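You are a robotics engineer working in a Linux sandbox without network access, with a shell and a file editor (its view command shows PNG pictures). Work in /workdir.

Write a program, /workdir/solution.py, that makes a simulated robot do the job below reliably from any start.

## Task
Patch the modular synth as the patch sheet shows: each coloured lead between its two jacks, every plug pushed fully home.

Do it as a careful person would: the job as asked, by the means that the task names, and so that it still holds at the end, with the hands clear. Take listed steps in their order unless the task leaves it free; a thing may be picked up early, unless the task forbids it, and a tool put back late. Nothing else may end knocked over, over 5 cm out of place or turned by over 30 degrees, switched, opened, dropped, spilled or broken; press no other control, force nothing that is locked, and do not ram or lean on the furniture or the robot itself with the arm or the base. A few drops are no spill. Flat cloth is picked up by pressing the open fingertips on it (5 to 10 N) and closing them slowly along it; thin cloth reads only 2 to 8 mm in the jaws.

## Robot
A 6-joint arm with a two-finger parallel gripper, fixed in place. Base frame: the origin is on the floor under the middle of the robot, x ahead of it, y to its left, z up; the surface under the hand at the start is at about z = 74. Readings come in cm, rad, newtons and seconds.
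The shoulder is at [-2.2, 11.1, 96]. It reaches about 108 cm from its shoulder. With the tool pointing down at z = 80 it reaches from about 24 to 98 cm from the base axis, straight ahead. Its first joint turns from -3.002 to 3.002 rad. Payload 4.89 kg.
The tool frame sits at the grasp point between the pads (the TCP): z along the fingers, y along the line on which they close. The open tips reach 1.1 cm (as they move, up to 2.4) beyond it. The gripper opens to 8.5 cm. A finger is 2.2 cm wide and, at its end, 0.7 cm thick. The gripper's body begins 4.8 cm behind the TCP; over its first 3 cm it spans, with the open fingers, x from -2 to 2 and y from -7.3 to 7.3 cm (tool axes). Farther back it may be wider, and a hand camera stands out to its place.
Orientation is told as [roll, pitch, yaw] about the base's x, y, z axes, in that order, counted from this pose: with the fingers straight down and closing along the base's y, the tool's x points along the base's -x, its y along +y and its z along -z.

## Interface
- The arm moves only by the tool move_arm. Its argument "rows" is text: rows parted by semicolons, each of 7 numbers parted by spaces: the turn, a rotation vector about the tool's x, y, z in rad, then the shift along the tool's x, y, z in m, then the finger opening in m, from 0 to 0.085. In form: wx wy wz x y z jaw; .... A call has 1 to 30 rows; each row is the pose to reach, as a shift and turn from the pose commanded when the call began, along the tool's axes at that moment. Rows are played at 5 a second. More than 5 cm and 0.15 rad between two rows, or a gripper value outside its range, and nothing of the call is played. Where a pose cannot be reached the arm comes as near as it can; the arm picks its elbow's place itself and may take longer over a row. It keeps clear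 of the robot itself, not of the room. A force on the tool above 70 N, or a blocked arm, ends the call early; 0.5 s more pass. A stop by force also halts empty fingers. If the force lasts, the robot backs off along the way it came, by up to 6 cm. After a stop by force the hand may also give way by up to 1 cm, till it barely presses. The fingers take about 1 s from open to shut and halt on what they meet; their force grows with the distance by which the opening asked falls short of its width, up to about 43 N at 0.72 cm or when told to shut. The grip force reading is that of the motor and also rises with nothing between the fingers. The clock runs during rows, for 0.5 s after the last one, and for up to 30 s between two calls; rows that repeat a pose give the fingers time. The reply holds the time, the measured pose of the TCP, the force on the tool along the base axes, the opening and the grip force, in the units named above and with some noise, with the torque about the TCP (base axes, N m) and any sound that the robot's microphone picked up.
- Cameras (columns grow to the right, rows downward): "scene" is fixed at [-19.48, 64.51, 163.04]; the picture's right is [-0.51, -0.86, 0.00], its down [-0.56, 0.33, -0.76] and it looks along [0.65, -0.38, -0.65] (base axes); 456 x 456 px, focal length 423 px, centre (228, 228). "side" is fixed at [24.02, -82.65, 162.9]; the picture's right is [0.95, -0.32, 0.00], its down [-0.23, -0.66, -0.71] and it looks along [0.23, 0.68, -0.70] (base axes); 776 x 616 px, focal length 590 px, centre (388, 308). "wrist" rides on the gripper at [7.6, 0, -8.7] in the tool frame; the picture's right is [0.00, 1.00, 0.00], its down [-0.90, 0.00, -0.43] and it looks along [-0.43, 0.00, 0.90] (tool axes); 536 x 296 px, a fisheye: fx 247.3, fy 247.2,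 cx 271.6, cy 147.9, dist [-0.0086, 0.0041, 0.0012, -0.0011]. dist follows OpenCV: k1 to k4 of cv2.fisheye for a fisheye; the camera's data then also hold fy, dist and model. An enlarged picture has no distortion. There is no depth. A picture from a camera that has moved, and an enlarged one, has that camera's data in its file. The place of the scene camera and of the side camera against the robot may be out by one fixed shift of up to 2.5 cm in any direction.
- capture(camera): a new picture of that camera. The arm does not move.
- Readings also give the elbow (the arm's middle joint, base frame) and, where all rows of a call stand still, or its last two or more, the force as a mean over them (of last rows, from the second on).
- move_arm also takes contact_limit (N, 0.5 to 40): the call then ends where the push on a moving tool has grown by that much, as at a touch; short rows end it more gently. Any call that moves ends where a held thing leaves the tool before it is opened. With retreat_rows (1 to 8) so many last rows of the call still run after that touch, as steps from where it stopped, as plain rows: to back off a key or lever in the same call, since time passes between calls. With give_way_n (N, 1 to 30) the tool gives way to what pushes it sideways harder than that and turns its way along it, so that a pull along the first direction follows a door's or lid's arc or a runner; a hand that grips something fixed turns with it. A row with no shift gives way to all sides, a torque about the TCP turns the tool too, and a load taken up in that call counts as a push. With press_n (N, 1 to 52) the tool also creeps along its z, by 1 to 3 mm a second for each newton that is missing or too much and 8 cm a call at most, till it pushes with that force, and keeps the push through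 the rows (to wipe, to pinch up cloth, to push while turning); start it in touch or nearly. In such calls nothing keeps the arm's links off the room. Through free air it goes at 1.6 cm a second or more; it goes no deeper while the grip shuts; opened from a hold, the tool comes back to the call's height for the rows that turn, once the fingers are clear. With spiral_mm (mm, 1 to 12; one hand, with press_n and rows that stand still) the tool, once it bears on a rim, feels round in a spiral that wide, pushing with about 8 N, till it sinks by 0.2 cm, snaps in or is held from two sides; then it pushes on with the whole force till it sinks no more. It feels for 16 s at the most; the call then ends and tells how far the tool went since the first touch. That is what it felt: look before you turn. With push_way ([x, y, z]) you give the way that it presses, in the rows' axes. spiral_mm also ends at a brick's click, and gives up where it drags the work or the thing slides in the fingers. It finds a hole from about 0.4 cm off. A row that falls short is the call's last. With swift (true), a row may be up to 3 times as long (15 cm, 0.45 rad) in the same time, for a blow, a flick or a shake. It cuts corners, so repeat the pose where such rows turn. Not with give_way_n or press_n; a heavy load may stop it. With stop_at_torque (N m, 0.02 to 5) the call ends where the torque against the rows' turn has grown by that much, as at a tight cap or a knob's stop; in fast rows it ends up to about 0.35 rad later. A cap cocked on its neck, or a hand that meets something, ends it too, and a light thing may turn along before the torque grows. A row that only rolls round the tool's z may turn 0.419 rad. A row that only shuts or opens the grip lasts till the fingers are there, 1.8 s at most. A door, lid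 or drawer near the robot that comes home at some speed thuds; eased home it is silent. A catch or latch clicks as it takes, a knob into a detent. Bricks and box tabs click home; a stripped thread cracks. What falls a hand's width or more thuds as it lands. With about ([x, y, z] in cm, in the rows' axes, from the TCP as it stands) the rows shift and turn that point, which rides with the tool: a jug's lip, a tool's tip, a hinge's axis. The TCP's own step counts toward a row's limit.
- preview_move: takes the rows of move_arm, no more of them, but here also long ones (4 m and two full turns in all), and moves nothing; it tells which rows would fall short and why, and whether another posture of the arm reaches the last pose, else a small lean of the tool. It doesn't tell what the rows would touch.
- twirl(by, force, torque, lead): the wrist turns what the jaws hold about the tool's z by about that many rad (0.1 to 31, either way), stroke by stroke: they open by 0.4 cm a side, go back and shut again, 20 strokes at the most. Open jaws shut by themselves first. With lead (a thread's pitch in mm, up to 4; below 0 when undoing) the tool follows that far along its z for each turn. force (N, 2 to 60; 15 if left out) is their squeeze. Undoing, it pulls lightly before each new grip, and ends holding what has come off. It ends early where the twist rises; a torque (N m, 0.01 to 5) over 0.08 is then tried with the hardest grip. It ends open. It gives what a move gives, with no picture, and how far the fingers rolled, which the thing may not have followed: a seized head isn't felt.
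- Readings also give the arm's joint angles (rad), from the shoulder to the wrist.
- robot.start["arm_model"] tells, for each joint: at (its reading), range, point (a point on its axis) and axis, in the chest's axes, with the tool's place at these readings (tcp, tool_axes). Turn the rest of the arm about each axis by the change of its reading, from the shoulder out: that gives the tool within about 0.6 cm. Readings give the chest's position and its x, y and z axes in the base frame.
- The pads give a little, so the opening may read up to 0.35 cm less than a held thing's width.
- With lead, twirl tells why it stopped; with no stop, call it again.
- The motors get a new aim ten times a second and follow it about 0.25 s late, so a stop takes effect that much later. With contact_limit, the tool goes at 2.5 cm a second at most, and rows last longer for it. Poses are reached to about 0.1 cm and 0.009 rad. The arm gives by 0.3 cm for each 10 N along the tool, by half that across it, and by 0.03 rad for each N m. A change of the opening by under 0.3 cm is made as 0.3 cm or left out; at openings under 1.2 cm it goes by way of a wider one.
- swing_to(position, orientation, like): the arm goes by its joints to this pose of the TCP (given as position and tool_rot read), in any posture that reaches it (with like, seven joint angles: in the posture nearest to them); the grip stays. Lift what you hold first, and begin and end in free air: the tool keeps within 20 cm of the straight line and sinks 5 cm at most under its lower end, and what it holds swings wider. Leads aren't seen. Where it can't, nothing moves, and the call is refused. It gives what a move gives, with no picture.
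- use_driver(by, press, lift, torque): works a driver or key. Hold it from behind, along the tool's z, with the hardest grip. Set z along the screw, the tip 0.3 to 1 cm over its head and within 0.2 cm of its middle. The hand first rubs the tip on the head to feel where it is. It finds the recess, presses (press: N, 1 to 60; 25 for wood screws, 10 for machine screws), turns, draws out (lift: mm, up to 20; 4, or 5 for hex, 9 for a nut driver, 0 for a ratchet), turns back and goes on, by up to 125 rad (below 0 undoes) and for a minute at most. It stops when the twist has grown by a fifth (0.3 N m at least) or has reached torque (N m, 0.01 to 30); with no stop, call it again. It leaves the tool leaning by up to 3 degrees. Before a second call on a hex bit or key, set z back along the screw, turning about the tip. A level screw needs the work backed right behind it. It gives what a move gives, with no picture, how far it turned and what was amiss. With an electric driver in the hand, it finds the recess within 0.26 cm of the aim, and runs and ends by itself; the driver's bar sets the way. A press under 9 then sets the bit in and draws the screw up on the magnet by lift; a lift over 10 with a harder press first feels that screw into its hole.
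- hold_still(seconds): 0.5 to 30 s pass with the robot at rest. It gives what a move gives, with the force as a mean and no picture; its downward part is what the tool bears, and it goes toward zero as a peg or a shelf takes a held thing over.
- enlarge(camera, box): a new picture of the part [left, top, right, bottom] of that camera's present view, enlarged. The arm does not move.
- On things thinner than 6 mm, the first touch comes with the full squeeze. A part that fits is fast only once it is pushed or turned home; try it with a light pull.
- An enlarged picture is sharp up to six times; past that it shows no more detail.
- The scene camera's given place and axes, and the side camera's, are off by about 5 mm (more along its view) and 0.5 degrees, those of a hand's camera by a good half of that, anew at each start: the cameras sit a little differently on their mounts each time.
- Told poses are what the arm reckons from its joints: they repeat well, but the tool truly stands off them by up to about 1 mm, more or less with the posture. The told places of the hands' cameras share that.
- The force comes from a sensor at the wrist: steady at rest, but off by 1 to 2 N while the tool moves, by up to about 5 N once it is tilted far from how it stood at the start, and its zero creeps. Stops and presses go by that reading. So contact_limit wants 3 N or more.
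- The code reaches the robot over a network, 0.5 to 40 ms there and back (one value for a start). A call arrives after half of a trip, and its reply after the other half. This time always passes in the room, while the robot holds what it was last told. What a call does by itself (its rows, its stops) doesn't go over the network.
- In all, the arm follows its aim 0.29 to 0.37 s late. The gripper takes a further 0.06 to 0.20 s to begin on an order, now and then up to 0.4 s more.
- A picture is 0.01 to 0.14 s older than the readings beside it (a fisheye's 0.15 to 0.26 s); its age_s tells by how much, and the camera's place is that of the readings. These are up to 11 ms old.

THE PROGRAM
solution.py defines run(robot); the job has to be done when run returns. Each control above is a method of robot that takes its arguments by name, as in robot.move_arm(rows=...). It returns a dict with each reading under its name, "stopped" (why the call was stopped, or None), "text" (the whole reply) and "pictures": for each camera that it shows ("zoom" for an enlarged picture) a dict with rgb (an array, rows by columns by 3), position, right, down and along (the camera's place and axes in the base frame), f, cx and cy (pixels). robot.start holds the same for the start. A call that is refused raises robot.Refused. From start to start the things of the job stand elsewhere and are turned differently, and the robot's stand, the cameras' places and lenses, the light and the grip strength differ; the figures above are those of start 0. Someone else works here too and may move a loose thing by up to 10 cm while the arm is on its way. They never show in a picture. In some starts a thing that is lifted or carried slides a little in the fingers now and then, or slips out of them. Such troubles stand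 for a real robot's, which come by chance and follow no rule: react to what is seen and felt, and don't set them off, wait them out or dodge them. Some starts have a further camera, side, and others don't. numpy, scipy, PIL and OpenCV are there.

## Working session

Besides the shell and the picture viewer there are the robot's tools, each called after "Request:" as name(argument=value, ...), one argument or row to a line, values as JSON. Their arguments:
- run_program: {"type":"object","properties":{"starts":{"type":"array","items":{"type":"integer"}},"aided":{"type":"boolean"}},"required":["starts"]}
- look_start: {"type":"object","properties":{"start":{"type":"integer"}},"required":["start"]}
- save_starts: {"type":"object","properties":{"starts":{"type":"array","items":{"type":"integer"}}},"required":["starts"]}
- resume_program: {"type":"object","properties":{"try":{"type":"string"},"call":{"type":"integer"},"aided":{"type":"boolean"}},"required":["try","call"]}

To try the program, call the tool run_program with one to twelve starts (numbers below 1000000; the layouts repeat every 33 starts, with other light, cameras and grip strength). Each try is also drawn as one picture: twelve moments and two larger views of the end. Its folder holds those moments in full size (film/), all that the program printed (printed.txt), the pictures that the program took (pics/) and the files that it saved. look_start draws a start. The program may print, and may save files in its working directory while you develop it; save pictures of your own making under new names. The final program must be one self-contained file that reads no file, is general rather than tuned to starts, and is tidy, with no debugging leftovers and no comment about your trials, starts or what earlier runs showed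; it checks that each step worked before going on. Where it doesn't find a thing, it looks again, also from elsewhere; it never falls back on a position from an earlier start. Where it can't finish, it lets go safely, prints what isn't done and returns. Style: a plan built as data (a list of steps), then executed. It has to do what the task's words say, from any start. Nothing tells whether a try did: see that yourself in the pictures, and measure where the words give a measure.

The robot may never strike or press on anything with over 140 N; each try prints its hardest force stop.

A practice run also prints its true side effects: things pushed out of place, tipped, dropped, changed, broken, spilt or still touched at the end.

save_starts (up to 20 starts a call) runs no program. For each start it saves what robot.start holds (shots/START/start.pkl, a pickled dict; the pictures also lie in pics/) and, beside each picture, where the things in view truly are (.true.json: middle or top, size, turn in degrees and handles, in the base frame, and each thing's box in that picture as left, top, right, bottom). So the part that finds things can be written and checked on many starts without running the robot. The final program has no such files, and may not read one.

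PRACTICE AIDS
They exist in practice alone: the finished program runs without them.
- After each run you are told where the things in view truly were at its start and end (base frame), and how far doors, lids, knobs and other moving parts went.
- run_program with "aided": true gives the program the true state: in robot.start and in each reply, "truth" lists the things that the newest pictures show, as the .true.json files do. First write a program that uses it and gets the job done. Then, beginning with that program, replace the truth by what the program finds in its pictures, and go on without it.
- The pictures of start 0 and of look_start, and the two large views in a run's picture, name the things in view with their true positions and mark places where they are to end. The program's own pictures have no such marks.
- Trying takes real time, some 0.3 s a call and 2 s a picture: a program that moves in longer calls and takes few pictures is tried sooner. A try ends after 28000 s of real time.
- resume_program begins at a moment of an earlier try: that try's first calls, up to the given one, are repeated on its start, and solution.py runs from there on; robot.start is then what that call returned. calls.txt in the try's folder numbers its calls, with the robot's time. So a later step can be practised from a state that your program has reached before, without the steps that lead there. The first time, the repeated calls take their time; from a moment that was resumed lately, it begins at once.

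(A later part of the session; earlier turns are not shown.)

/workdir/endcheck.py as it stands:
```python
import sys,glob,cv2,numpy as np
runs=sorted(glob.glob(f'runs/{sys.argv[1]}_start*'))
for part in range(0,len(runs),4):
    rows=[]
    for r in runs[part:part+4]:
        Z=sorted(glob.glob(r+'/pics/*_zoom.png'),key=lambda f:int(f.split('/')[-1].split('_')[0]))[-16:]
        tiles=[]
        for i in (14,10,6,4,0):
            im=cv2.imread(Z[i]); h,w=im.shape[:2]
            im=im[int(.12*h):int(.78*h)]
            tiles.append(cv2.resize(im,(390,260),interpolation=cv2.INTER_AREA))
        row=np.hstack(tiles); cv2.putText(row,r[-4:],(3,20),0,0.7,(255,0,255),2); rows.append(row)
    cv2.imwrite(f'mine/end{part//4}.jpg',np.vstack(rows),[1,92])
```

Request:
run_program(
  starts=[330025,330005,330012,330013,330014,330015,330016,330020,330022,330027,330029,330030],
)

```text
start 330025: the program ran to its end; ended at 1745 s after 805 calls; force stops 0; side effects: none; picture: runs/050_start330025/film.png
truly, at the start (base frame, cm): blue synth lead middle [7.6, 64.4, 74.2]; blue synth plug middle [12.1, 73.9, 74.5], turned 100.0 degrees; blue synth plug middle [15.5, 71.4, 74.5], turned 11.0 degrees; yellow synth lead middle [85.8, 10.6, 75.1]; yellow synth plug middle [91.6, 19.4, 75.4], turned 1.0 degrees; yellow synth plug middle [94.6, 16.4, 75.4], turned -32.0 degrees; green synth lead middle [29.8, 66.3, 75.1]; green synth plug middle [35.6, 75.1, 75.4], turned 127.0 degrees; green synth plug middle [38.6, 72.2, 75.4], turned -13.0 degrees; red synth lead middle [49.9, 26.3, 75.1]; red synth plug middle [41.1, 32.1, 75.4], turned -153.0 degrees; red synth plug middle [44.0, 35.1, 75.4], turned -148.0 degrees; orange synth lead middle [102.7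, -4.4, 74.2]; orange synth plug middle [107.2, 5.1, 74.5], turned 4.0 degrees; orange synth plug middle [110.6, 2.5, 74.5], turned -25.0 degrees; purple synth lead middle [27.5, 48.5, 75.1]
truly, at the end (base frame, cm): blue synth lead middle [38.9, 41.4, 82.4]; blue synth plug middle [47.9, 45.3, 84.7], turned -45.0 degrees; blue synth plug middle [42.2, 50.8, 84.7], turned -37.0 degrees; yellow synth lead middle [48.9, 36.6, 83.9]; yellow synth plug middle [44.1, 48.9, 84.7], turned 132.0 degrees; yellow synth plug middle [61.1, 32.3, 84.7], turned -46.0 degrees; green synth lead middle [46.2, 35.7, 82.8]; green synth plug middle [57.3, 36.0, 84.7], turned -45.0 degrees; green synth plug middle [46.0, 47.1, 84.7], turned -45.0 degrees; red synth lead middle [48.3, 33.3, 80.5]; red synth plug middle [51.7, 41.5, 84.7], turned 131.0 degrees; red synth plug middle [55.4, 37.9, 84.7], turned 136.0 degrees; orange synth lead middle [55.7, 25.0, 82.6]; orange synth plug middle [64.9, 28.6, 84.7], turned 134.0 degrees; orange synth plug middle [59.3, 34.1, 84.7], turned 136.0 degrees; purple synth lead middle [58.8, 23.2, 80.5]
Not done: green plug home in jack 9 from the left

start 330005: the program ran to its end; ended at 1586 s after 707 calls; force stops 0; side effects: none; picture: runs/050_start330005/film.png
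truly, at the start (base frame, cm): blue synth lead middle [19.7, 86.3, 74.2]; blue synth plug middle [20.1, 96.8, 74.5], turned 120.0 degrees; blue synth plug middle [24.2, 95.8, 74.5], turned 77.0 degrees; yellow synth lead middle [89.5, 22.2, 75.1]; yellow synth plug middle [94.9, 31.2, 75.4], turned 3.0 degrees; yellow synth plug middle [98.0, 28.3, 75.4], turned -30.0 degrees; green synth lead middle [31.6, 76.0, 75.1]; green synth plug middle [37.1, 85.0, 75.4], turned 128.0 degrees; green synth plug middle [40.2, 82.1, 75.4], turned -11.0 degrees; red synth lead middle [53.0, 36.7, 75.1]; red synth plug middle [44.0, 42.2, 75.4], turned -151.0 degrees; red synth plug middle [46.9, 45.2, 75.4], turned -146.0 degrees; orange synth lead middle [107.2, 1.4, 74.2]; orange synth plug middle [106.4, 11.9, 74.5], turned 172.0 degrees; orange synth plug middle [110.6, 11.4, 74.5], turned 172.0 degrees; purple synth lead middle [29.9, 58.2, 75.1]
truly, at the end (base frame, cm): blue synth lead middle [41.5, 51.6, 82.1]; blue synth plug middle [50.3, 55.5, 84.7], turned -42.0 degrees; blue synth plug middle [44.4, 60.9, 84.7], turned -30.0 degrees; yellow synth lead middle [51.4, 46.8, 83.7]; yellow synth plug middle [46.4, 59.1, 84.7], turned 136.0 degrees; yellow synth plug middle [63.9, 43.0, 84.7], turned -46.0 degrees; green synth lead middle [48.8, 46.0, 82.8]; green synth plug middle [60.0, 46.6, 84.7], turned -43.0 degrees; green synth plug middle [48.3, 57.3, 84.7], turned 137.0 degrees; red synth lead middle [51.1, 43.6, 80.5]; red synth plug middle [54.2, 51.9, 84.7], turned 131.0 degrees; red synth plug middle [58.0, 48.4, 84.7], turned 137.0 degrees; orange synth lead middle [58.6, 35.4, 82.6]; orange synth plug middle [67.8, 39.4, 84.7], turned -40.0 degrees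; orange synth plug middle [62.0, 44.7, 84.7], turned 138.0 degrees; purple synth lead middle [61.6, 33.2, 81.2]
All plugs are home.

start 330012: the program ran to its end; ended at 1522 s after 694 calls; force stops 0; side effects: none; picture: runs/050_start330012/film.png
truly, at the start (base frame, cm): blue synth lead middle [0.3, 74.2, 74.2]; blue synth plug middle [8.0, 81.4, 74.5], turned 76.0 degrees; blue synth plug middle [10.2, 77.8, 74.5], turned 32.0 degrees; yellow synth lead middle [75.3, 7.5, 75.1]; yellow synth plug middle [80.9, 16.4, 75.4], turned 1.0 degrees; yellow synth plug middle [83.9, 13.5, 75.4], turned -31.0 degrees; green synth lead middle [18.5, 62.5, 75.1]; green synth plug middle [24.2, 71.3, 75.4], turned 127.0 degrees; green synth plug middle [27.2, 68.4, 75.4], turned -12.0 degrees; red synth lead middle [39.1, 22.7, 75.1]; red synth plug middle [30.2, 28.4, 75.4], turned -152.0 degrees; red synth plug middle [33.2, 31.4, 75.4], turned -147.0 degrees; orange synth lead middle [79.4, -11.4, 74.2]; orange synth plug middle [85.0, -2.5, 74.5], turned -3.0 degrees; orange synth plug middle [88.0, -5.5, 74.5], turned -32.0 degrees; purple synth lead middle [16.5, 44.7, 75.1]
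truly, at the end (base frame, cm): blue synth lead middle [27.8, 37.8, 82.6]; blue synth plug middle [36.9, 41.6, 84.7], turned -43.0 degrees; blue synth plug middle [31.2, 47.1, 84.7], turned 134.0 degrees; yellow synth lead middle [37.8, 32.8, 83.7]; yellow synth plug middle [33.1, 45.3, 84.7], turned 135.0 degrees; yellow synth plug middle [50.2, 28.7, 84.7], turned -47.0 degrees; green synth lead middle [35.2, 32.0, 82.9]; green synth plug middle [46.4, 32.4, 84.7], turned -45.0 degrees; green synth plug middle [35.0, 43.4, 84.7], turned -44.0 degrees; red synth lead middle [37.4, 29.6, 80.5]; red synth plug middle [40.7, 37.9, 84.7], turned 132.0 degrees; red synth plug middle [44.5, 34.3, 84.7], turned 136.0 degrees; orange synth lead middle [44.7, 21.4, 82.6]; orange synth plug middle [54.0, 25.0, 84.7], turned 134.0 degrees; orange synth plug middle [48.3, 30.6, 84.7], turned 136.0 degrees; purple synth lead middle [47.8, 19.1, 81.1]
All plugs are home.

start 330013: the program ran to its end; ended at 1533 s after 686 calls; force stops 0; side effects: none; picture: runs/050_start330013/film.png
truly, at the start (base frame, cm): blue synth lead middle [6.3, 91.2, 74.2]; blue synth plug middle [12.9, 99.3, 74.5], turned 83.0 degrees; blue synth plug middle [15.6, 96.1, 74.5], turned 39.0 degrees; yellow synth lead middle [71.1, 17.3, 75.1]; yellow synth plug middle [76.8, 26.1, 75.4], turned 1.0 degrees; yellow synth plug middle [79.8, 23.1, 75.4], turned -32.0 degrees; green synth lead middle [14.9, 72.9, 75.1]; green synth plug middle [20.7, 81.7, 75.4], turned 127.0 degrees; green synth plug middle [23.7, 78.7, 75.4], turned -13.0 degrees; red synth lead middle [35.1, 32.9, 75.1]; red synth plug middle [26.3, 38.7, 75.4], turned -153.0 degrees; red synth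 plug middle [29.2, 41.7, 75.4], turned -147.0 degrees; orange synth lead middle [87.8, 1.6, 74.2]; orange synth plug middle [91.4, 11.4, 74.5], turned 10.0 degrees; orange synth plug middle [95.0, 9.2, 74.5], turned -20.0 degrees; purple synth lead middle [12.7, 55.1, 75.1]
truly, at the end (base frame, cm): blue synth lead middle [23.9, 48.2, 82.0]; blue synth plug middle [32.9, 51.8, 84.7], turned -44.0 degrees; blue synth plug middle [27.2, 57.3, 84.7], turned -41.0 degrees; yellow synth lead middle [33.0, 42.5, 84.3]; yellow synth plug middle [29.1, 55.5, 84.7], turned -28.0 degrees; yellow synth plug middle [46.1, 38.8, 84.7], turned 135.0 degrees; green synth lead middle [31.1, 42.3, 82.5]; green synth plug middle [42.3, 42.5, 84.7], turned -45.0 degrees; green synth plug middle [31.0, 53.6, 84.7], turned -41.0 degrees; red synth lead middle [33.3, 39.8, 80.6]; red synth plug middle [36.6, 48.0, 84.7], turned 83.0 degrees; red synth plug middle [40.4, 44.3, 84.7], turned 135.0 degrees; orange synth lead middle [40.6, 31.4, 82.4]; orange synth plug middle [49.8, 35.0, 84.7], turned 90.0 degrees; orange synth plug middle [44.2, 40.6, 84.7], turned 135.0 degrees; purple synth lead middle [43.7, 28.9, 81.1]
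All plugs are home.

start 330014: the program ran to its end; ended at 1573 s after 708 calls; force stops 0; side effects: none; picture: runs/050_start330014/film.png
truly, at the start (base frame, cm): blue synth lead middle [15.4, 77.6, 74.2]; blue synth plug middle [16.8, 88.0, 74.5], turned 114.0 degrees; blue synth plug middle [20.8, 86.6, 74.5], turned 71.0 degrees; yellow synth lead middle [78.6, 11.5, 75.1]; yellow synth plug middle [84.3, 20.3, 75.4], turned 1.0 degrees; yellow synth plug middle [87.3, 17.4, 75.4], turned -31.0 degrees; green synth lead middle [21.9, 66.5, 75.1]; green synth plug middle [27.6, 75.4, 75.4], turned 127.0 degrees; green synth plug middle [30.6, 72.5, 75.4], turned -12.0 degrees; red synth lead middle [42.5, 26.7, 75.1]; red synth plug middle [33.6, 32.4, 75.4], turned -153.0 degrees; red synth plug middle [36.5, 35.4, 75.4], turned -147.0 degrees; orange synth lead middle [91.6, -0.1, 74.2]; orange synth plug middle [98.8, 7.5, 74.5], turned -13.0 degrees; orange synth plug middle [101.2, 4.0, 74.5], turned -43.0 degrees; purple synth lead middle [19.9, 48.7, 75.1]
truly, at the end (base frame, cm): blue synth lead middle [31.2, 41.9, 82.1]; blue synth plug middle [40.1, 45.6, 84.7], turned -44.0 degrees; blue synth plug middle [34.4, 51.2, 84.7], turned -33.0 degrees; yellow synth lead middle [40.6, 36.6, 82.8]; yellow synth plug middle [53.4, 32.7, 84.7], turned -44.0 degrees; yellow synth plug middle [36.3, 49.3, 84.7], turned 134.0 degrees; green synth lead middle [38.5, 36.0, 82.5]; green synth plug middle [49.6, 36.4, 84.7], turned -44.0 degrees; green synth plug middle [38.2, 47.5, 84.7], turned -34.0 degrees; red synth lead middle [40.5, 33.7, 80.7]; red synth plug middle [43.9, 41.9, 84.7], turned 131.0 degrees; red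 synth plug middle [47.7, 38.3, 84.7], turned 136.0 degrees; orange synth lead middle [48.1, 25.5, 82.1]; orange synth plug middle [57.2, 29.0, 84.7], turned 128.0 degrees; orange synth plug middle [51.5, 34.5, 84.7], turned 136.0 degrees; purple synth lead middle [51.2, 23.0, 80.9]
All plugs are home.

start 330015: the program ran to its end; ended at 1533 s after 686 calls; force stops 0; side effects: none; picture: runs/050_start330015/film.png
truly, at the start (base frame, cm): blue synth lead middle [18.1, 81.3, 74.2]; blue synth plug middle [17.9, 91.6, 74.5], turned 146.0 degrees; blue synth plug middle [22.1, 91.2, 74.5], turned 104.0 degrees; yellow synth lead middle [74.7, 14.5, 75.1]; yellow synth plug middle [80.4, 23.3, 75.4], turned 3.0 degrees; yellow synth plug middle [83.4, 20.3, 75.4], turned -31.0 degrees; green synth lead middle [18.7, 70.4, 75.1]; green synth plug middle [24.6, 79.2, 75.4], turned 125.0 degrees; green synth plug middle [27.5, 76.2, 75.4], turned -11.0 degrees; red synth lead middle [38.7, 30.3, 75.1]; red synth plug middle [30.0, 36.1, 75.4], turned -152.0 degrees; red synth plug middle [32.9, 39.1, 75.4], turned -147.0 degrees; orange synth lead middle [72.5, -6.1, 74.2]; orange synth plug middle [74.5, 4.2, 74.5], turned 19.0 degrees; orange synth plug middle [78.4, 2.5, 74.5], turned -11.0 degrees; purple synth lead middle [16.4, 52.6, 75.1]
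truly, at the end (base frame, cm): blue synth lead middle [28.1, 45.9, 81.6]; blue synth plug middle [31.0, 54.9, 84.7], turned 132.0 degrees; blue synth plug middle [36.6, 49.3, 84.7], turned 135.0 degrees; yellow synth lead middle [37.4, 40.5, 84.0]; yellow synth plug middle [32.9, 53.0, 84.7], turned 135.0 degrees; yellow synth plug middle [49.7, 36.1, 84.7], turned -57.0 degrees; green synth lead middle [34.9, 39.8, 82.3]; green synth plug middle [46.0, 39.9, 84.7], turned -44.0 degrees; green synth plug middle [34.8, 51.1, 84.7], turned -31.0 degrees; red synth lead middle [36.9, 37.3, 80.6]; red synth plug middle [40.4, 45.5, 84.7], turned 128.0 degrees; red synth plug middle [44.1, 41.8, 84.7], turned 135.0 degrees; orange synth lead middle [44.1, 28.7, 82.9]; orange synth plug middle [53.4, 32.4, 84.7], turned 130.0 degrees; orange synth plug middle [47.9, 38.0, 84.7], turned 135.0 degrees; purple synth lead middle [47.1, 27.1, 80.7]
All plugs are home.

start 330016: the program ran to its end; ended at 1523 s after 688 calls; force stops 0; side effects: none; picture: runs/050_start330016/film.png
truly, at the start (base frame, cm): blue synth lead middle [10.5, 85.8, 74.2]; blue synth plug middle [14.9, 95.3, 74.5], turned 98.0 degrees; blue synth plug middle [18.3, 92.9, 74.5], turned 54.0 degrees; yellow synth lead middle [88.8, 21.6, 75.1]; yellow synth plug middle [94.6, 30.4, 75.4], turned 1.0 degrees; yellow synth plug middle [97.5, 27.4, 75.4], turned -32.0 degrees; green synth lead middle [32.9, 77.5, 75.1]; green synth plug middle [38.7, 86.2, 75.4], turned 126.0 degrees; green synth plug middle [41.7, 83.3, 75.4], turned -13.0 degrees; red synth lead middle [52.9, 37.4, 75.1]; red synth plug middle [44.1, 43.2, 75.4], turned -153.0 degrees; red synth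 plug middle [47.1, 46.1, 75.4], turned -148.0 degrees; orange synth lead middle [97.3, 4.6, 74.2]; orange synth plug middle [104.2, 12.4, 74.5], turned -12.0 degrees; orange synth plug middle [106.7, 9.1, 74.5], turned -41.0 degrees; purple synth lead middle [30.6, 59.7, 75.1]
truly, at the end (base frame, cm): blue synth lead middle [41.8, 52.8, 82.2]; blue synth plug middle [50.8, 56.4, 84.7], turned -45.0 degrees; blue synth plug middle [45.2, 62.0, 84.7], turned 133.0 degrees; yellow synth lead middle [51.0, 47.1, 82.8]; yellow synth plug middle [63.9, 43.2, 84.7], turned -44.0 degrees; yellow synth plug middle [47.1, 60.1, 84.7], turned 132.0 degrees; green synth lead middle [49.0, 46.9, 82.6]; green synth plug middle [60.1, 47.0, 84.7], turned -45.0 degrees; green synth plug middle [49.0, 58.2, 84.7], turned -39.0 degrees; red synth lead middle [51.0, 44.4, 80.7]; red synth plug middle [54.6, 52.6, 84.7], turned 131.0 degrees; red synth plug middle [58.3, 48.9, 84.7], turned 135.0 degrees; orange synth lead middle [58.6, 36.1, 81.9]; orange synth plug middle [67.6, 39.5, 84.7], turned 133.0 degrees; orange synth plug middle [62.0, 45.1, 84.7], turned 135.0 degrees; purple synth lead middle [61.5, 33.7, 80.8]
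All plugs are home.

start 330020: the program ran to its end; ended at 1604 s after 726 calls; force stops 0; side effects: none; picture: runs/050_start330020/film.png
truly, at the start (base frame, cm): blue synth lead middle [10.5, 85.8, 74.2]; blue synth plug middle [14.0, 95.7, 74.5], turned 103.0 degrees; blue synth plug middle [17.6, 93.5, 74.5], turned 59.0 degrees; yellow synth lead middle [74.6, 21.6, 75.1]; yellow synth plug middle [80.4, 30.4, 75.4], turned 1.0 degrees; yellow synth plug middle [83.4, 27.4, 75.4], turned -32.0 degrees; green synth lead middle [18.7, 77.5, 75.1]; green synth plug middle [24.6, 86.2, 75.4], turned 126.0 degrees; green synth plug middle [27.5, 83.3, 75.4], turned -13.0 degrees; red synth lead middle [38.7, 37.4, 75.1]; red synth plug middle [29.9, 43.2, 75.4], turned -153.0 degrees; red synth plug middle [32.9, 46.1, 75.4], turned -148.0 degrees; orange synth lead middle [81.3, -3.6, 74.2]; orange synth plug middle [86.9, 5.3, 74.5], turned -3.0 degrees; orange synth plug middle [90.0, 2.4, 74.5], turned -32.0 degrees; purple synth lead middle [16.4, 59.7, 75.1]
truly, at the end (base frame, cm): blue synth lead middle [27.5, 52.6, 82.2]; blue synth plug middle [36.5, 56.3, 84.7], turned -45.0 degrees; blue synth plug middle [30.9, 61.8, 84.7], turned -41.0 degrees; yellow synth lead middle [37.3, 47.5, 83.7]; yellow synth plug middle [32.8, 59.9, 84.7], turned 134.0 degrees; yellow synth plug middle [49.6, 43.2, 84.7], turned -56.0 degrees; green synth lead middle [34.7, 46.7, 82.8]; green synth plug middle [45.9, 46.9, 84.7], turned -46.0 degrees; green synth plug middle [34.6, 58.1, 84.7], turned -43.0 degrees; red synth lead middle [36.8, 44.3, 80.5]; red synth plug middle [40.3, 52.5, 84.7], turned 130.0 degrees; red synth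 plug middle [44.0, 48.8, 84.7], turned 135.0 degrees; orange synth lead middle [44.0, 35.9, 82.6]; orange synth plug middle [53.4, 39.4, 84.7], turned 130.0 degrees; orange synth plug middle [47.8, 45.0, 84.7], turned 135.0 degrees; purple synth lead middle [47.1, 33.5, 81.1]
All plugs are home.

start 330022: the program ran to its end; ended at 1508 s after 680 calls; force stops 0; side effects: none; picture: runs/050_start330022/film.png
truly, at the start (base frame, cm): blue synth lead middle [-10.5, 76.7, 74.2]; blue synth plug middle [-2.8, 83.9, 74.5], turned 75.0 degrees; blue synth plug middle [-0.6, 80.3, 74.5], turned 32.0 degrees; yellow synth lead middle [75.0, 14.1, 75.1]; yellow synth plug middle [80.9, 22.8, 75.4], turned 1.0 degrees; yellow synth plug middle [83.8, 19.8, 75.4], turned -33.0 degrees; green synth lead middle [20.0, 70.9, 75.1]; green synth plug middle [26.0, 79.6, 75.4], turned 125.0 degrees; green synth plug middle [28.9, 76.6, 75.4], turned -15.0 degrees; red synth lead middle [39.4, 30.5, 75.1]; red synth plug middle [30.7, 36.4, 75.4], turned -154.0 degrees; red synth plug middle [33.7, 39.4, 75.4], turned -149.0 degrees; orange synth lead middle [72.3, -1.1, 74.2]; orange synth plug middle [82.1, 2.8, 74.5], turned -35.0 degrees; orange synth plug middle [82.8, -1.3, 74.5], turned -67.0 degrees; purple synth lead middle [17.4, 53.2, 75.1]
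truly, at the end (base frame, cm): blue synth lead middle [28.3, 45.9, 82.6]; blue synth plug middle [37.5, 49.5, 84.7], turned -46.0 degrees; blue synth plug middle [32.0, 55.2, 84.7], turned 119.0 degrees; yellow synth lead middle [37.3, 40.2, 84.3]; yellow synth plug middle [33.8, 53.3, 84.7], turned -34.0 degrees; yellow synth plug middle [50.3, 36.1, 84.7], turned 133.0 degrees; green synth lead middle [35.5, 40.0, 82.6]; green synth plug middle [46.6, 40.0, 84.7], turned -46.0 degrees; green synth plug middle [35.7, 51.4, 84.7], turned -34.0 degrees; red synth lead middle [37.6, 37.5, 80.6]; red synth plug middle [41.2, 45.7, 84.7], turned 39.0 degrees; red synth plug middle [44.8, 41.9, 84.7], turned 134.0 degrees; orange synth lead middle [44.9, 29.1, 82.1]; orange synth plug middle [54.0, 32.3, 84.7], turned 131.0 degrees; orange synth plug middle [48.5, 38.0, 84.7], turned 134.0 degrees; purple synth lead middle [47.7, 26.5, 80.9]
All plugs are home.

start 330027: the program ran to its end; ended at 1479 s after 679 calls; force stops 0; side effects: none; picture: runs/050_start330027/film.png
truly, at the start (base frame, cm): blue synth lead middle [7.5, 84.5, 74.2]; blue synth plug middle [11.7, 94.2, 74.5], turned 99.0 degrees; blue synth plug middle [15.1, 91.7, 74.5], turned 55.0 degrees; yellow synth lead middle [78.1, 17.0, 75.1]; yellow synth plug middle [83.9, 25.8, 75.4], turned 1.0 degrees; yellow synth plug middle [86.9, 22.8, 75.4], turned -32.0 degrees; green synth lead middle [22.2, 72.9, 75.1]; green synth plug middle [28.1, 81.7, 75.4], turned 126.0 degrees; green synth plug middle [31.1, 78.7, 75.4], turned -13.0 degrees; red synth lead middle [42.2, 32.8, 75.1]; red synth plug middle [33.4, 38.6, 75.4], turned -153.0 degrees; red synth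 plug middle [36.4, 41.6, 75.4], turned -148.0 degrees; orange synth lead middle [85.9, -9.3, 74.2]; orange synth plug middle [87.2, 1.1, 74.5], turned 25.0 degrees; orange synth plug middle [91.2, -0.2, 74.5], turned -2.0 degrees; purple synth lead middle [19.9, 55.1, 75.1]
truly, at the end (base frame, cm): blue synth lead middle [31.1, 47.9, 82.4]; blue synth plug middle [40.2, 51.6, 84.7], turned -45.0 degrees; blue synth plug middle [34.5, 57.2, 84.7], turned 133.0 degrees; yellow synth lead middle [41.1, 42.9, 83.8]; yellow synth plug middle [36.4, 55.3, 84.7], turned 131.0 degrees; yellow synth plug middle [53.4, 38.6, 84.7], turned 135.0 degrees; green synth lead middle [38.5, 42.1, 82.8]; green synth plug middle [49.6, 42.4, 84.7], turned -45.0 degrees; green synth plug middle [38.3, 53.5, 84.7], turned -44.0 degrees; red synth lead middle [40.5, 39.7, 80.6]; red synth plug middle [44.0, 47.9, 84.7], turned 131.0 degrees; red synth plug middle [47.7, 44.2, 84.7], turned 136.0 degrees; orange synth lead middle [47.9, 31.3, 82.5]; orange synth plug middle [57.2, 34.9, 84.7], turned 129.0 degrees; orange synth plug middle [51.5, 40.5, 84.7], turned 136.0 degrees; purple synth lead middle [50.9, 28.9, 81.2]
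All plugs are home.

start 330029: the program ran to its end; ended at 1461 s after 677 calls; force stops 0; side effects: none; picture: runs/050_start330029/film.png
truly, at the start (base frame, cm): blue synth lead middle [13.6, 92.3, 74.2]; blue synth plug middle [21.7, 99.0, 74.5], turned 72.0 degrees; blue synth plug middle [23.7, 95.3, 74.5], turned 28.0 degrees; yellow synth lead middle [89.3, 21.6, 75.1]; yellow synth plug middle [95.0, 30.4, 75.4], turned 1.0 degrees; yellow synth plug middle [98.0, 27.4, 75.4], turned -32.0 degrees; green synth lead middle [33.0, 77.0, 75.1]; green synth plug middle [38.7, 85.8, 75.4], turned 127.0 degrees; green synth plug middle [41.7, 82.9, 75.4], turned -13.0 degrees; red synth lead middle [53.3, 37.1, 75.1]; red synth plug middle [44.4, 42.8, 75.4], turned -153.0 degrees; red synth plug middle [47.4, 45.8, 75.4], turned -147.0 degrees; orange synth lead middle [98.3, 10.0, 74.2]; orange synth plug middle [102.5, 19.6, 74.5], turned 6.0 degrees; orange synth plug middle [106.0, 17.2, 74.5], turned -23.0 degrees; purple synth lead middle [30.8, 59.2, 75.1]
truly, at the end (base frame, cm): blue synth lead middle [42.1, 52.4, 81.8]; blue synth plug middle [50.9, 55.9, 84.7], turned -44.0 degrees; blue synth plug middle [45.3, 61.5, 84.7], turned 113.0 degrees; yellow synth lead middle [51.4, 46.9, 82.8]; yellow synth plug middle [64.2, 43.0, 84.7], turned -44.0 degrees; yellow synth plug middle [47.2, 59.6, 84.7], turned 116.0 degrees; green synth lead middle [49.3, 46.3, 82.5]; green synth plug middle [60.4, 46.7, 84.7], turned -45.0 degrees; green synth plug middle [49.1, 57.8, 84.7], turned -40.0 degrees; red synth lead middle [51.5, 43.9, 80.7]; red synth plug middle [54.7, 52.2, 84.7], turned -34.0 degrees; red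 synth plug middle [58.5, 48.5, 84.7], turned 136.0 degrees; orange synth lead middle [59.0, 35.6, 82.2]; orange synth plug middle [68.0, 39.3, 84.7], turned 151.0 degrees; orange synth plug middle [62.3, 44.8, 84.7], turned 136.0 degrees; purple synth lead middle [61.8, 33.9, 80.5]
All plugs are home.

start 330030: the program ran to its end; ended at 1538 s after 700 calls; force stops 0; side effects: none; picture: runs/050_start330030/film.png
truly, at the start (base frame, cm): blue synth lead middle [3.4, 86.0, 74.2]; blue synth plug middle [7.7, 95.5, 74.5], turned 98.0 degrees; blue synth plug middle [11.1, 93.1, 74.5], turned 54.0 degrees; yellow synth lead middle [81.7, 28.7, 75.1]; yellow synth plug middle [87.5, 37.5, 75.4], turned 1.0 degrees; yellow synth plug middle [90.5, 34.5, 75.4], turned -32.0 degrees; green synth lead middle [25.8, 84.5, 75.1]; green synth plug middle [31.6, 93.3, 75.4], turned 126.0 degrees; green synth plug middle [34.6, 90.3, 75.4], turned -13.0 degrees; red synth lead middle [45.8, 44.4, 75.1]; red synth plug middle [37.0, 50.2, 75.4], turned -153.0 degrees; red synth plug middle [40.0, 53.2, 75.4], turned -148.0 degrees; orange synth lead middle [84.2, 11.7, 74.2]; orange synth plug middle [89.2, 21.0, 74.5], turned 2.0 degrees; orange synth plug middle [92.4, 18.3, 74.5], turned -28.0 degrees; purple synth lead middle [23.5, 66.7, 75.1]
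truly, at the end (base frame, cm): blue synth lead middle [34.6, 59.6, 82.6]; blue synth plug middle [43.7, 63.4, 84.7], turned -44.0 degrees; blue synth plug middle [38.0, 69.0, 84.7], turned -18.0 degrees; yellow synth lead middle [44.4, 54.6, 83.9]; yellow synth plug middle [39.9, 67.1, 84.7], turned 134.0 degrees; yellow synth plug middle [56.8, 50.4, 84.7], turned -48.0 degrees; green synth lead middle [42.1, 54.0, 82.2]; green synth plug middle [53.1, 54.1, 84.7], turned -44.0 degrees; green synth plug middle [41.8, 65.3, 84.7], turned -41.0 degrees; red synth lead middle [44.2, 51.4, 80.5]; red synth plug middle [47.5, 59.7, 84.7], turned 44.0 degrees; red synth plug middle [51.2, 56.0, 84.7], turned 135.0 degrees; orange synth lead middle [51.3, 43.0, 82.7]; orange synth plug middle [60.6, 46.6, 84.7], turned -42.0 degrees; orange synth plug middle [55.0, 52.2, 84.7], turned 136.0 degrees; purple synth lead middle [54.3, 40.5, 81.3]
All plugs are home.
```

```bash
cd /workdir && ls && cmp solution.py final_v3.py && python3 endcheck.py 050 && ls mine/end*.jpg
```

```text
base.py
body.py
c1.py
c2.py
c3.py
c4.py
c5.py
cand.py
cand2.py
dev.py
devlog.py
endcheck.py
f1.py
f2.py
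f3.py
f4.py
f5.py
f6.py
fin.py
final_v1.py
final_v2.py
final_v3.py
g1.py
g2.py
g3.py
g4.py
g5.py
k.py
land.sh
lay.py
lay2.py
m.py
mine
mk.sh
mkends.sh
mkset.py
mkshort.sh
mont.py
pics
pv.py
resume.py
runs
sh.py
shots
solution.py
src
src_old14
src_old21
src_old26
src_old29
src_old32
src_old43
start0
t1.py
t10.py
t11.py
t12.py
t13.py
t14.py
t15.py
t16.py
t17.py
t18.py
t18b.py
t18c.py
t18d.py
t19.py
t2.py
t20.py
t21.py
t22.py
t23.py
t24.py
t25.py
t26.py
t3.py
t4.py
t5.py
t6.py
t7.py
t8.py
t9.py
tr.py
truthcheck.py
wb.py
mine/end0.jpg
mine/end1.jpg
mine/end2.jpg
```

```bash
cd /workdir && sed -n 1180,1469p solution.py
```

```text
            self.places[colour] = (side * 29, 6)
            rest = at_height(panel.point(*self.places[colour]), BOARD_Z + FINGERTIP)
            height = panel.middle[2] + 9
            hand.through([(at_height(hand.position, max(height, hand.position[2] - 10)), hand.yaw, hand.lean),
                          (at_height(rest, height), panel.yaw, 0.0), (rest + 3 * UP, panel.yaw, 0.0)],
                         contact_limit=SNAG_FORCE)
            hand.go(at_height(hand.position, rest[2]), step=0.5, contact_limit=5)
            hand.nudge(0.2 * UP)
        if hand.jaw < RELEASE_JAW:
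            hand.set_jaw(RELEASE_JAW)
        self.rise()

    # Carrying and plugging

    def jack_place(self, jack, out, up=0.0, aside=0.0):
        """A point before the jack, corrected sideways by where the pins have felt the holes so far."""
        return self.panel.point(self.panel.offset(jack) + self.aim + aside, out, up)

    def jack_pose(self, jack, out, up=0.0, aside=0.0):
        """The hand's pose that has the held plug level, with its face that far out from the jack."""
        yaw, lean = self.panel.yaw, np.arcsin(self.grip.axis[2])
        return self.jack_place(jack, out, up, aside) - tool_axes(yaw, lean) @ self.grip.face, yaw, lean

    def held_face(self):
        """Where the held plug's face is: right, out and up from the middle of the jack row."""
        return self.panel.local(self.hand.position + self.hand.axes @ self.grip.face)

    def lay_out(self, colour, jack, attempt):
        """Lift the whole lead clear, then trail its free plug out beside the synth on the way to the jack."""
        hand, panel = self.hand, self.panel
        side = np.sign(panel.offset(jack))
        right, out, _ = panel.local(hand.position)
        height = LOW_HANG_Z if side * right > 30 else HIGH_HANG_Z
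        yaw = panel.yaw + side * np.pi / 4
        tangled = attempt > 0 or abs(right) < 30
        far, lane = side * min(abs(panel.offset(jack)) + LANE_LENGTH, LANE_END), (2.0, -1.0, 4.0)[attempt % 3]

        def over(right, out, z):
            return at_height(panel.point(right, out), z)

        self.carry([(hand.position + 6 * UP, hand.yaw, hand.lean),
                    (over(np.clip(right, -42, 42), np.clip(out, 0, 6), height), hand.yaw, 0.0)],
                   contact_limit=SNAG_FORCE if tangled else None)
        self.carry([(over(far, lane, height), yaw, 0.0)], step=3.0)
        self.places[colour] = (far, 6)
        self.carry([(over(far, lane, 114), yaw, 0.0), (over(far - side * 14, lane + 2, 104), yaw, 0.0),
                    self.jack_pose(jack, 3.0, 7.0)], step=2.0)

    def bring(self, jack):
        """Carry a lead's second plug low over the row to its jack."""
        hand = self.hand
        pose = self.jack_pose(jack, 3.0, 7.0)
        clear = at_height(hand.position + 3 * unit(pose[0] - hand.position), max(pose[0][2], hand.position[2] + 3))
        self.carry([(hand.position + 3 * UP, hand.yaw, hand.lean), (clear, hand.yaw, hand.lean), pose],
                   contact_limit=SNAG_FORCE)

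    def check_grip(self, colour):
        """See how the plug has shifted in the fingers."""
        hand, before = self.hand, self.grip
        view = hand.zoom([hand.position + hand.axes @ (before.at(along) + [0, aside, 0])
                          for along in (-5.2, 1.8) for aside in (-2, 2)])
        ends = plug_ends(view, colour, Plug(hand.position + hand.axes @ before.face, hand.axes @ before.axis))
        if ends is None:
            raise Trouble(f"the {colour} plug does not show between the fingers")
        eye = (view.position - hand.position) @ hand.axes
        rays = [unit((end - view.position) @ hand.axes) for end in ends if end is not None]

        def moved(x):
            axis = Rotation.from_rotvec([0, x[2], 0]).apply(before.axis)
            return Plug(before.at(-GRIP_BEHIND_FACE) + [x[0], 0, x[1]] + GRIP_BEHIND_FACE * axis, axis)

        def misses(x):
            plug = moved(x)
            marks = [plug.face - BARREL_RADIUS * np.cross(plug.axis, [0, -1, 0]),
                     plug.at(-BARREL_LENGTH - SLEEVE_LENGTH - 0.04)]
            offsets = [np.cross(mark - eye, ray)[1] for mark, ray in zip(marks, rays)]
            return np.append(np.divide(offsets, 0.03), x / [0.15, 0.08, 0.04])

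        change = least_squares(misses, np.zeros(3)).x
        self.grip = moved(change)
        if np.linalg.norm(change[:2]) > 0.8 or self.grip.face[0] > -FINGER_HALF_WIDTH + 0.4:
            raise Trouble(f"the {colour} plug has slid too far in the fingers")

    def push(self, zero, step, twisting=False):
        """One step into the jack, yielding to side loads; gives the gap left and the force against it."""
        hand, panel = self.hand, self.panel
        aside, _, lift = panel.local(panel.middle + hand.force - zero)
        shift = 0.008 * aside * panel.right + 0.014 * lift * UP + step * panel.inward
        stopped = hand.twist(shift, self.grip.face, TWIST) if twisting else hand.nudge(shift)
        if stopped or not self.holds_plug():
            raise Trouble(stopped or "the plug has slipped")
        return self.held_face()[1], (zero - hand.force) @ panel.inward

    def insert(self, colour, jack):
        """From above the jack: find the hole with the pin, then press the plug home."""
        hand = self.hand
        right = self.panel.offset(jack)
        view = hand.zoom([self.panel.point(np.clip(right + aside, -22, 22), 0, up)
                          for aside in (-14, 14) for up in (0, 3)])
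        if not self.follow_panel([view]):
            self.carry([self.jack_pose(jack, 6.0, 11.0)])
            if not self.follow_panel([hand.zoom([self.panel.point(right + aside, 0, 2) for aside in (-16, 16)])]):
                raise Trouble("the panel is not where it was")
            self.carry([self.jack_pose(jack, 3.0, 7.0)])
        self.check_grip(colour)
        self.carry([self.jack_pose(jack, 2.6, 3.0), self.jack_pose(jack, 2.3)], step=1.0, contact_limit=7)
        for up, aside in PROBES:
            self.carry([self.jack_pose(jack, 2.0, up, aside)], step=0.5)
            zero = hand.force
            gap, force = self.push(zero, 0.5)
            while gap > 0.65 and force < 7:
                gap, force = self.push(zero, 0.25)
            if gap < 0.95:
                self.aim = np.clip((self.aim + self.held_face()[0] - right) / 2, -0.15, 0.15)
                hand.nudge(-0.02 * force * self.panel.inward)
                self.gaps[jack] = gap + 0.015 * force
                self.press(jack)
                return
            hand.nudge(-0.8 * self.panel.inward, rows=2)
        raise Trouble(f"the pin did not find jack {jack + 1}")

    def grip_in_jack(self, jack):
        """Take a fresh, square hold of the plug that sticks in the jack."""
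        hand = self.hand
        plug = Plug(self.jack_place(jack, max(self.gaps[jack], 0.0)), self.panel.inward)
        grasp = Grasp(plug.at(-GRIP_BEHIND_FACE - 0.1) + (GRIP_BELOW_TCP - 0.1) * UP, self.panel.yaw, 0.0)
        if hand.jaw > 0:
            self.come_over(grasp, 4.0)
        hand.set_jaw(RELEASE_JAW)
        if hand.go(*grasp, step=1.0, turn=0.06, contact_limit=7):
            raise Trouble("something is under the fingers")
        zero = hand.force
        self.grip_plug(plug)
        return zero

    def press(self, jack):
        """Push the plug up against the panel, twisting it to and fro, as a bare push would shove the synth."""
        hand, panel = self.hand, self.panel
        zero = self.grip_in_jack(jack)
        self.presses[jack] += 1
        gap, force = self.push(zero, 0.25)
        for _ in range(12):
            ahead = np.clip(gap + 0.05, 0.1, 0.25)
            gap, force = self.push(zero, np.clip(ahead + 0.025 * (EASY_PUSH - force), 0.05, 0.3), twisting=True)
            if gap < -0.17 or force > FIRM_PUSH + 20 * max(gap - 0.12, 0):
                break
        hand.nudge(-0.02 * force * panel.inward)
        hand.set_jaw(RELEASE_JAW)
        hand.go(hand.position + 5 * UP - 0.3 * panel.inward, step=2.0)

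    def unplug(self, jack):
        """Twist the plug out of the jack and lift it above the row."""
        self.inspect(jack)
        if self.gaps[jack] is None:
            raise Trouble(f"jack {jack + 1} is empty again")
        zero = self.grip_in_jack(jack)
        gap, force = self.push(zero, -0.2)
        for _ in range(16):
            gap, force = self.push(zero, -np.clip(0.2 + 0.025 * (EASY_PUSH + force), 0.05, 0.35), twisting=True)
            if gap > PIN_LENGTH + 0.2 or force < -1.5 * FIRM_PUSH:
                break
        if gap < PIN_LENGTH or force < -5:
            raise Trouble(f"the plug sticks in jack {jack + 1}")
        self.gaps[jack] = None
        self.carry([self.jack_pose(jack, 3.0), self.jack_pose(jack, 3.0, 3.0)], step=1.0, contact_limit=SNAG_FORCE)

    def ends(self, colour):
        """A lead's jacks, the outer one first: from there its free plug trails out clear of the synth."""
        return sorted(self.patches[colour], key=lambda jack: -abs(self.panel.offset(jack)))

    def fetch(self, colour, jack, mate, attempt):
        """Get a plug of the lead into the jack, or the lead into a better place for that."""
        half_done = self.gaps.get(mate) is not None
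        search = [(self.panel.offset(mate), 6)] if half_done else [(right, 0) for right in BENCH_SPOTS]
        plugs, views = self.find_plugs(colour, search)
        choice = self.failed_grips[colour] < 2 and self.choose_plug(plugs, views, crowded_too=attempt % 2 == 0)
        self.failed_grips[colour] = self.failed_grips[colour] + 1 if choice else 0
        nearest = min(plugs, key=lambda plug: span(plug.middle), default=None)
        if choice:
            self.take(colour, views, *choice)
            self.failed_grips[colour] = 0
            if half_done:
                self.bring(jack)
            else:
                self.lay_out(colour, jack, attempt)
            self.insert(colour, jack)
        elif nearest and span(nearest.middle) > EASY_REACH + 2 and attempt % 3 < 2:
            self.rake(nearest)
        elif half_done:
            self.unplug(mate)
            outer, _ = self.ends(colour)
            self.lay_out(colour, outer, attempt + 1)
            self.insert(colour, outer)
        elif colour in self.places:
            self.haul(colour, np.sign(self.panel.offset(jack)))
        else:
            raise Trouble(f"the {colour} lead was not found")

    def is_home(self, jack):
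        """Whether the plug sits flush; after repeated presses a hairline is put down to the measurement."""
        gap = self.gaps.get(jack)
        return gap is not None and gap <= HOME_GAP * (2 if self.presses[jack] > 2 else 1)

    def connect(self, colour, jack, mate):
        """See to it that the jack holds a plug of that colour, fully home."""
        if self.gaps.get(jack) is not None:
            self.inspect(jack)
        for attempt in range(ATTEMPTS):
            if self.is_home(jack):
                return
            if mate == self.ends(colour)[0] and self.gaps.get(mate) is None and self.gaps.get(jack) is None:
                self.connect(colour, mate, jack)
            try:
                if self.gaps.get(jack) is None:
                    self.fetch(colour, jack, mate, attempt)
                else:
                    self.press(jack)
            except (Trouble, self.robot.Refused) as trouble:
                print(f"{colour} lead, jack {jack + 1}: {trouble}")
                half_done = self.gaps.get(mate) is not None
                self.let_go(colour, mate if half_done else jack)
                if isinstance(trouble, Crowded) and half_done and jack not in self.postponed:
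                    self.postponed.add(jack)
                    raise
            self.inspect(jack)
        if not self.is_home(jack):
            raise Trouble("no plug is home in it")

    def withdraw(self):
        self.rise(LOW_HANG_Z)
        self.hand.set_jaw(OPEN)


Step = namedtuple("Step", "name action arguments")


def lead_order(patcher):
    """(colour, outer jack, inner jack) for each lead, so that those which lie in the others' way come first."""
    def rank(colour):
        side = np.sign(patcher.panel.offset(patcher.ends(colour)[0]))
        others = [patcher.places[other] for other in waiting if other != colour and other in patcher.places]
        right, out = patcher.places.get(colour, (50, 0))
        in_front = abs(right) < 46 and out > 5
        in_its_lane = sum(20 < side * a < 46 and b > 5 for a, b in others)
        return in_its_lane, not in_front, -abs(right) if in_front else abs(right)

    waiting, order = list(patcher.patches), []
    while waiting:
        colour = min(waiting, key=rank)
        waiting.remove(colour)
        order.append((colour, *patcher.ends(colour)))
    return order


def patching_plan(patcher):
    return [Step(f"{colour} plug home in jack {jack + 1} from the left", patcher.connect, (colour, jack, mate))
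            for colour, outer, inner in lead_order(patcher) for jack, mate in ((outer, inner), (inner, outer))]


def execute(plan, patcher, stop_at_failure=False):
    """Carry out the steps; gives those that did not work out. A crowded step waits until the next lead is in."""
    waiting, failed = list(plan), []
    while waiting and not (failed and stop_at_failure):
        step = waiting.pop(0)
        try:
            step.action(*step.arguments)
        except Crowded:
            waiting.insert(2, step)
        except (Trouble, patcher.robot.Refused) as trouble:
            print(f"{step.name}: {trouble}")
            failed.append(step)
    return failed + waiting


def run(robot):
    patcher = Patcher(robot)
    preparation = [Step("find the synth", patcher.find_synth, ()), Step("read the patch sheet", patcher.read_sheet, ()),
                   Step("look over the leads", patcher.survey, ())]
    undone = execute(preparation, patcher, stop_at_failure=True)
    if not undone:
        plan = patching_plan(patcher)
        execute(plan, patcher)
        for _ in range(3):
            patcher.inspected.clear()
            failed = execute(sorted(plan, key=lambda step: step.arguments[1]), patcher)
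            undone = [step for step in plan if step in failed or not patcher.is_home(step.arguments[1])]
            if all(step.arguments[1] in patcher.inspected for step in plan):
                break
    undone += execute([Step("lift the hand clear", patcher.withdraw, ())], patcher)
    print("Not done: " + "; ".join(step.name for step in undone) if undone else "All plugs are home.")
```

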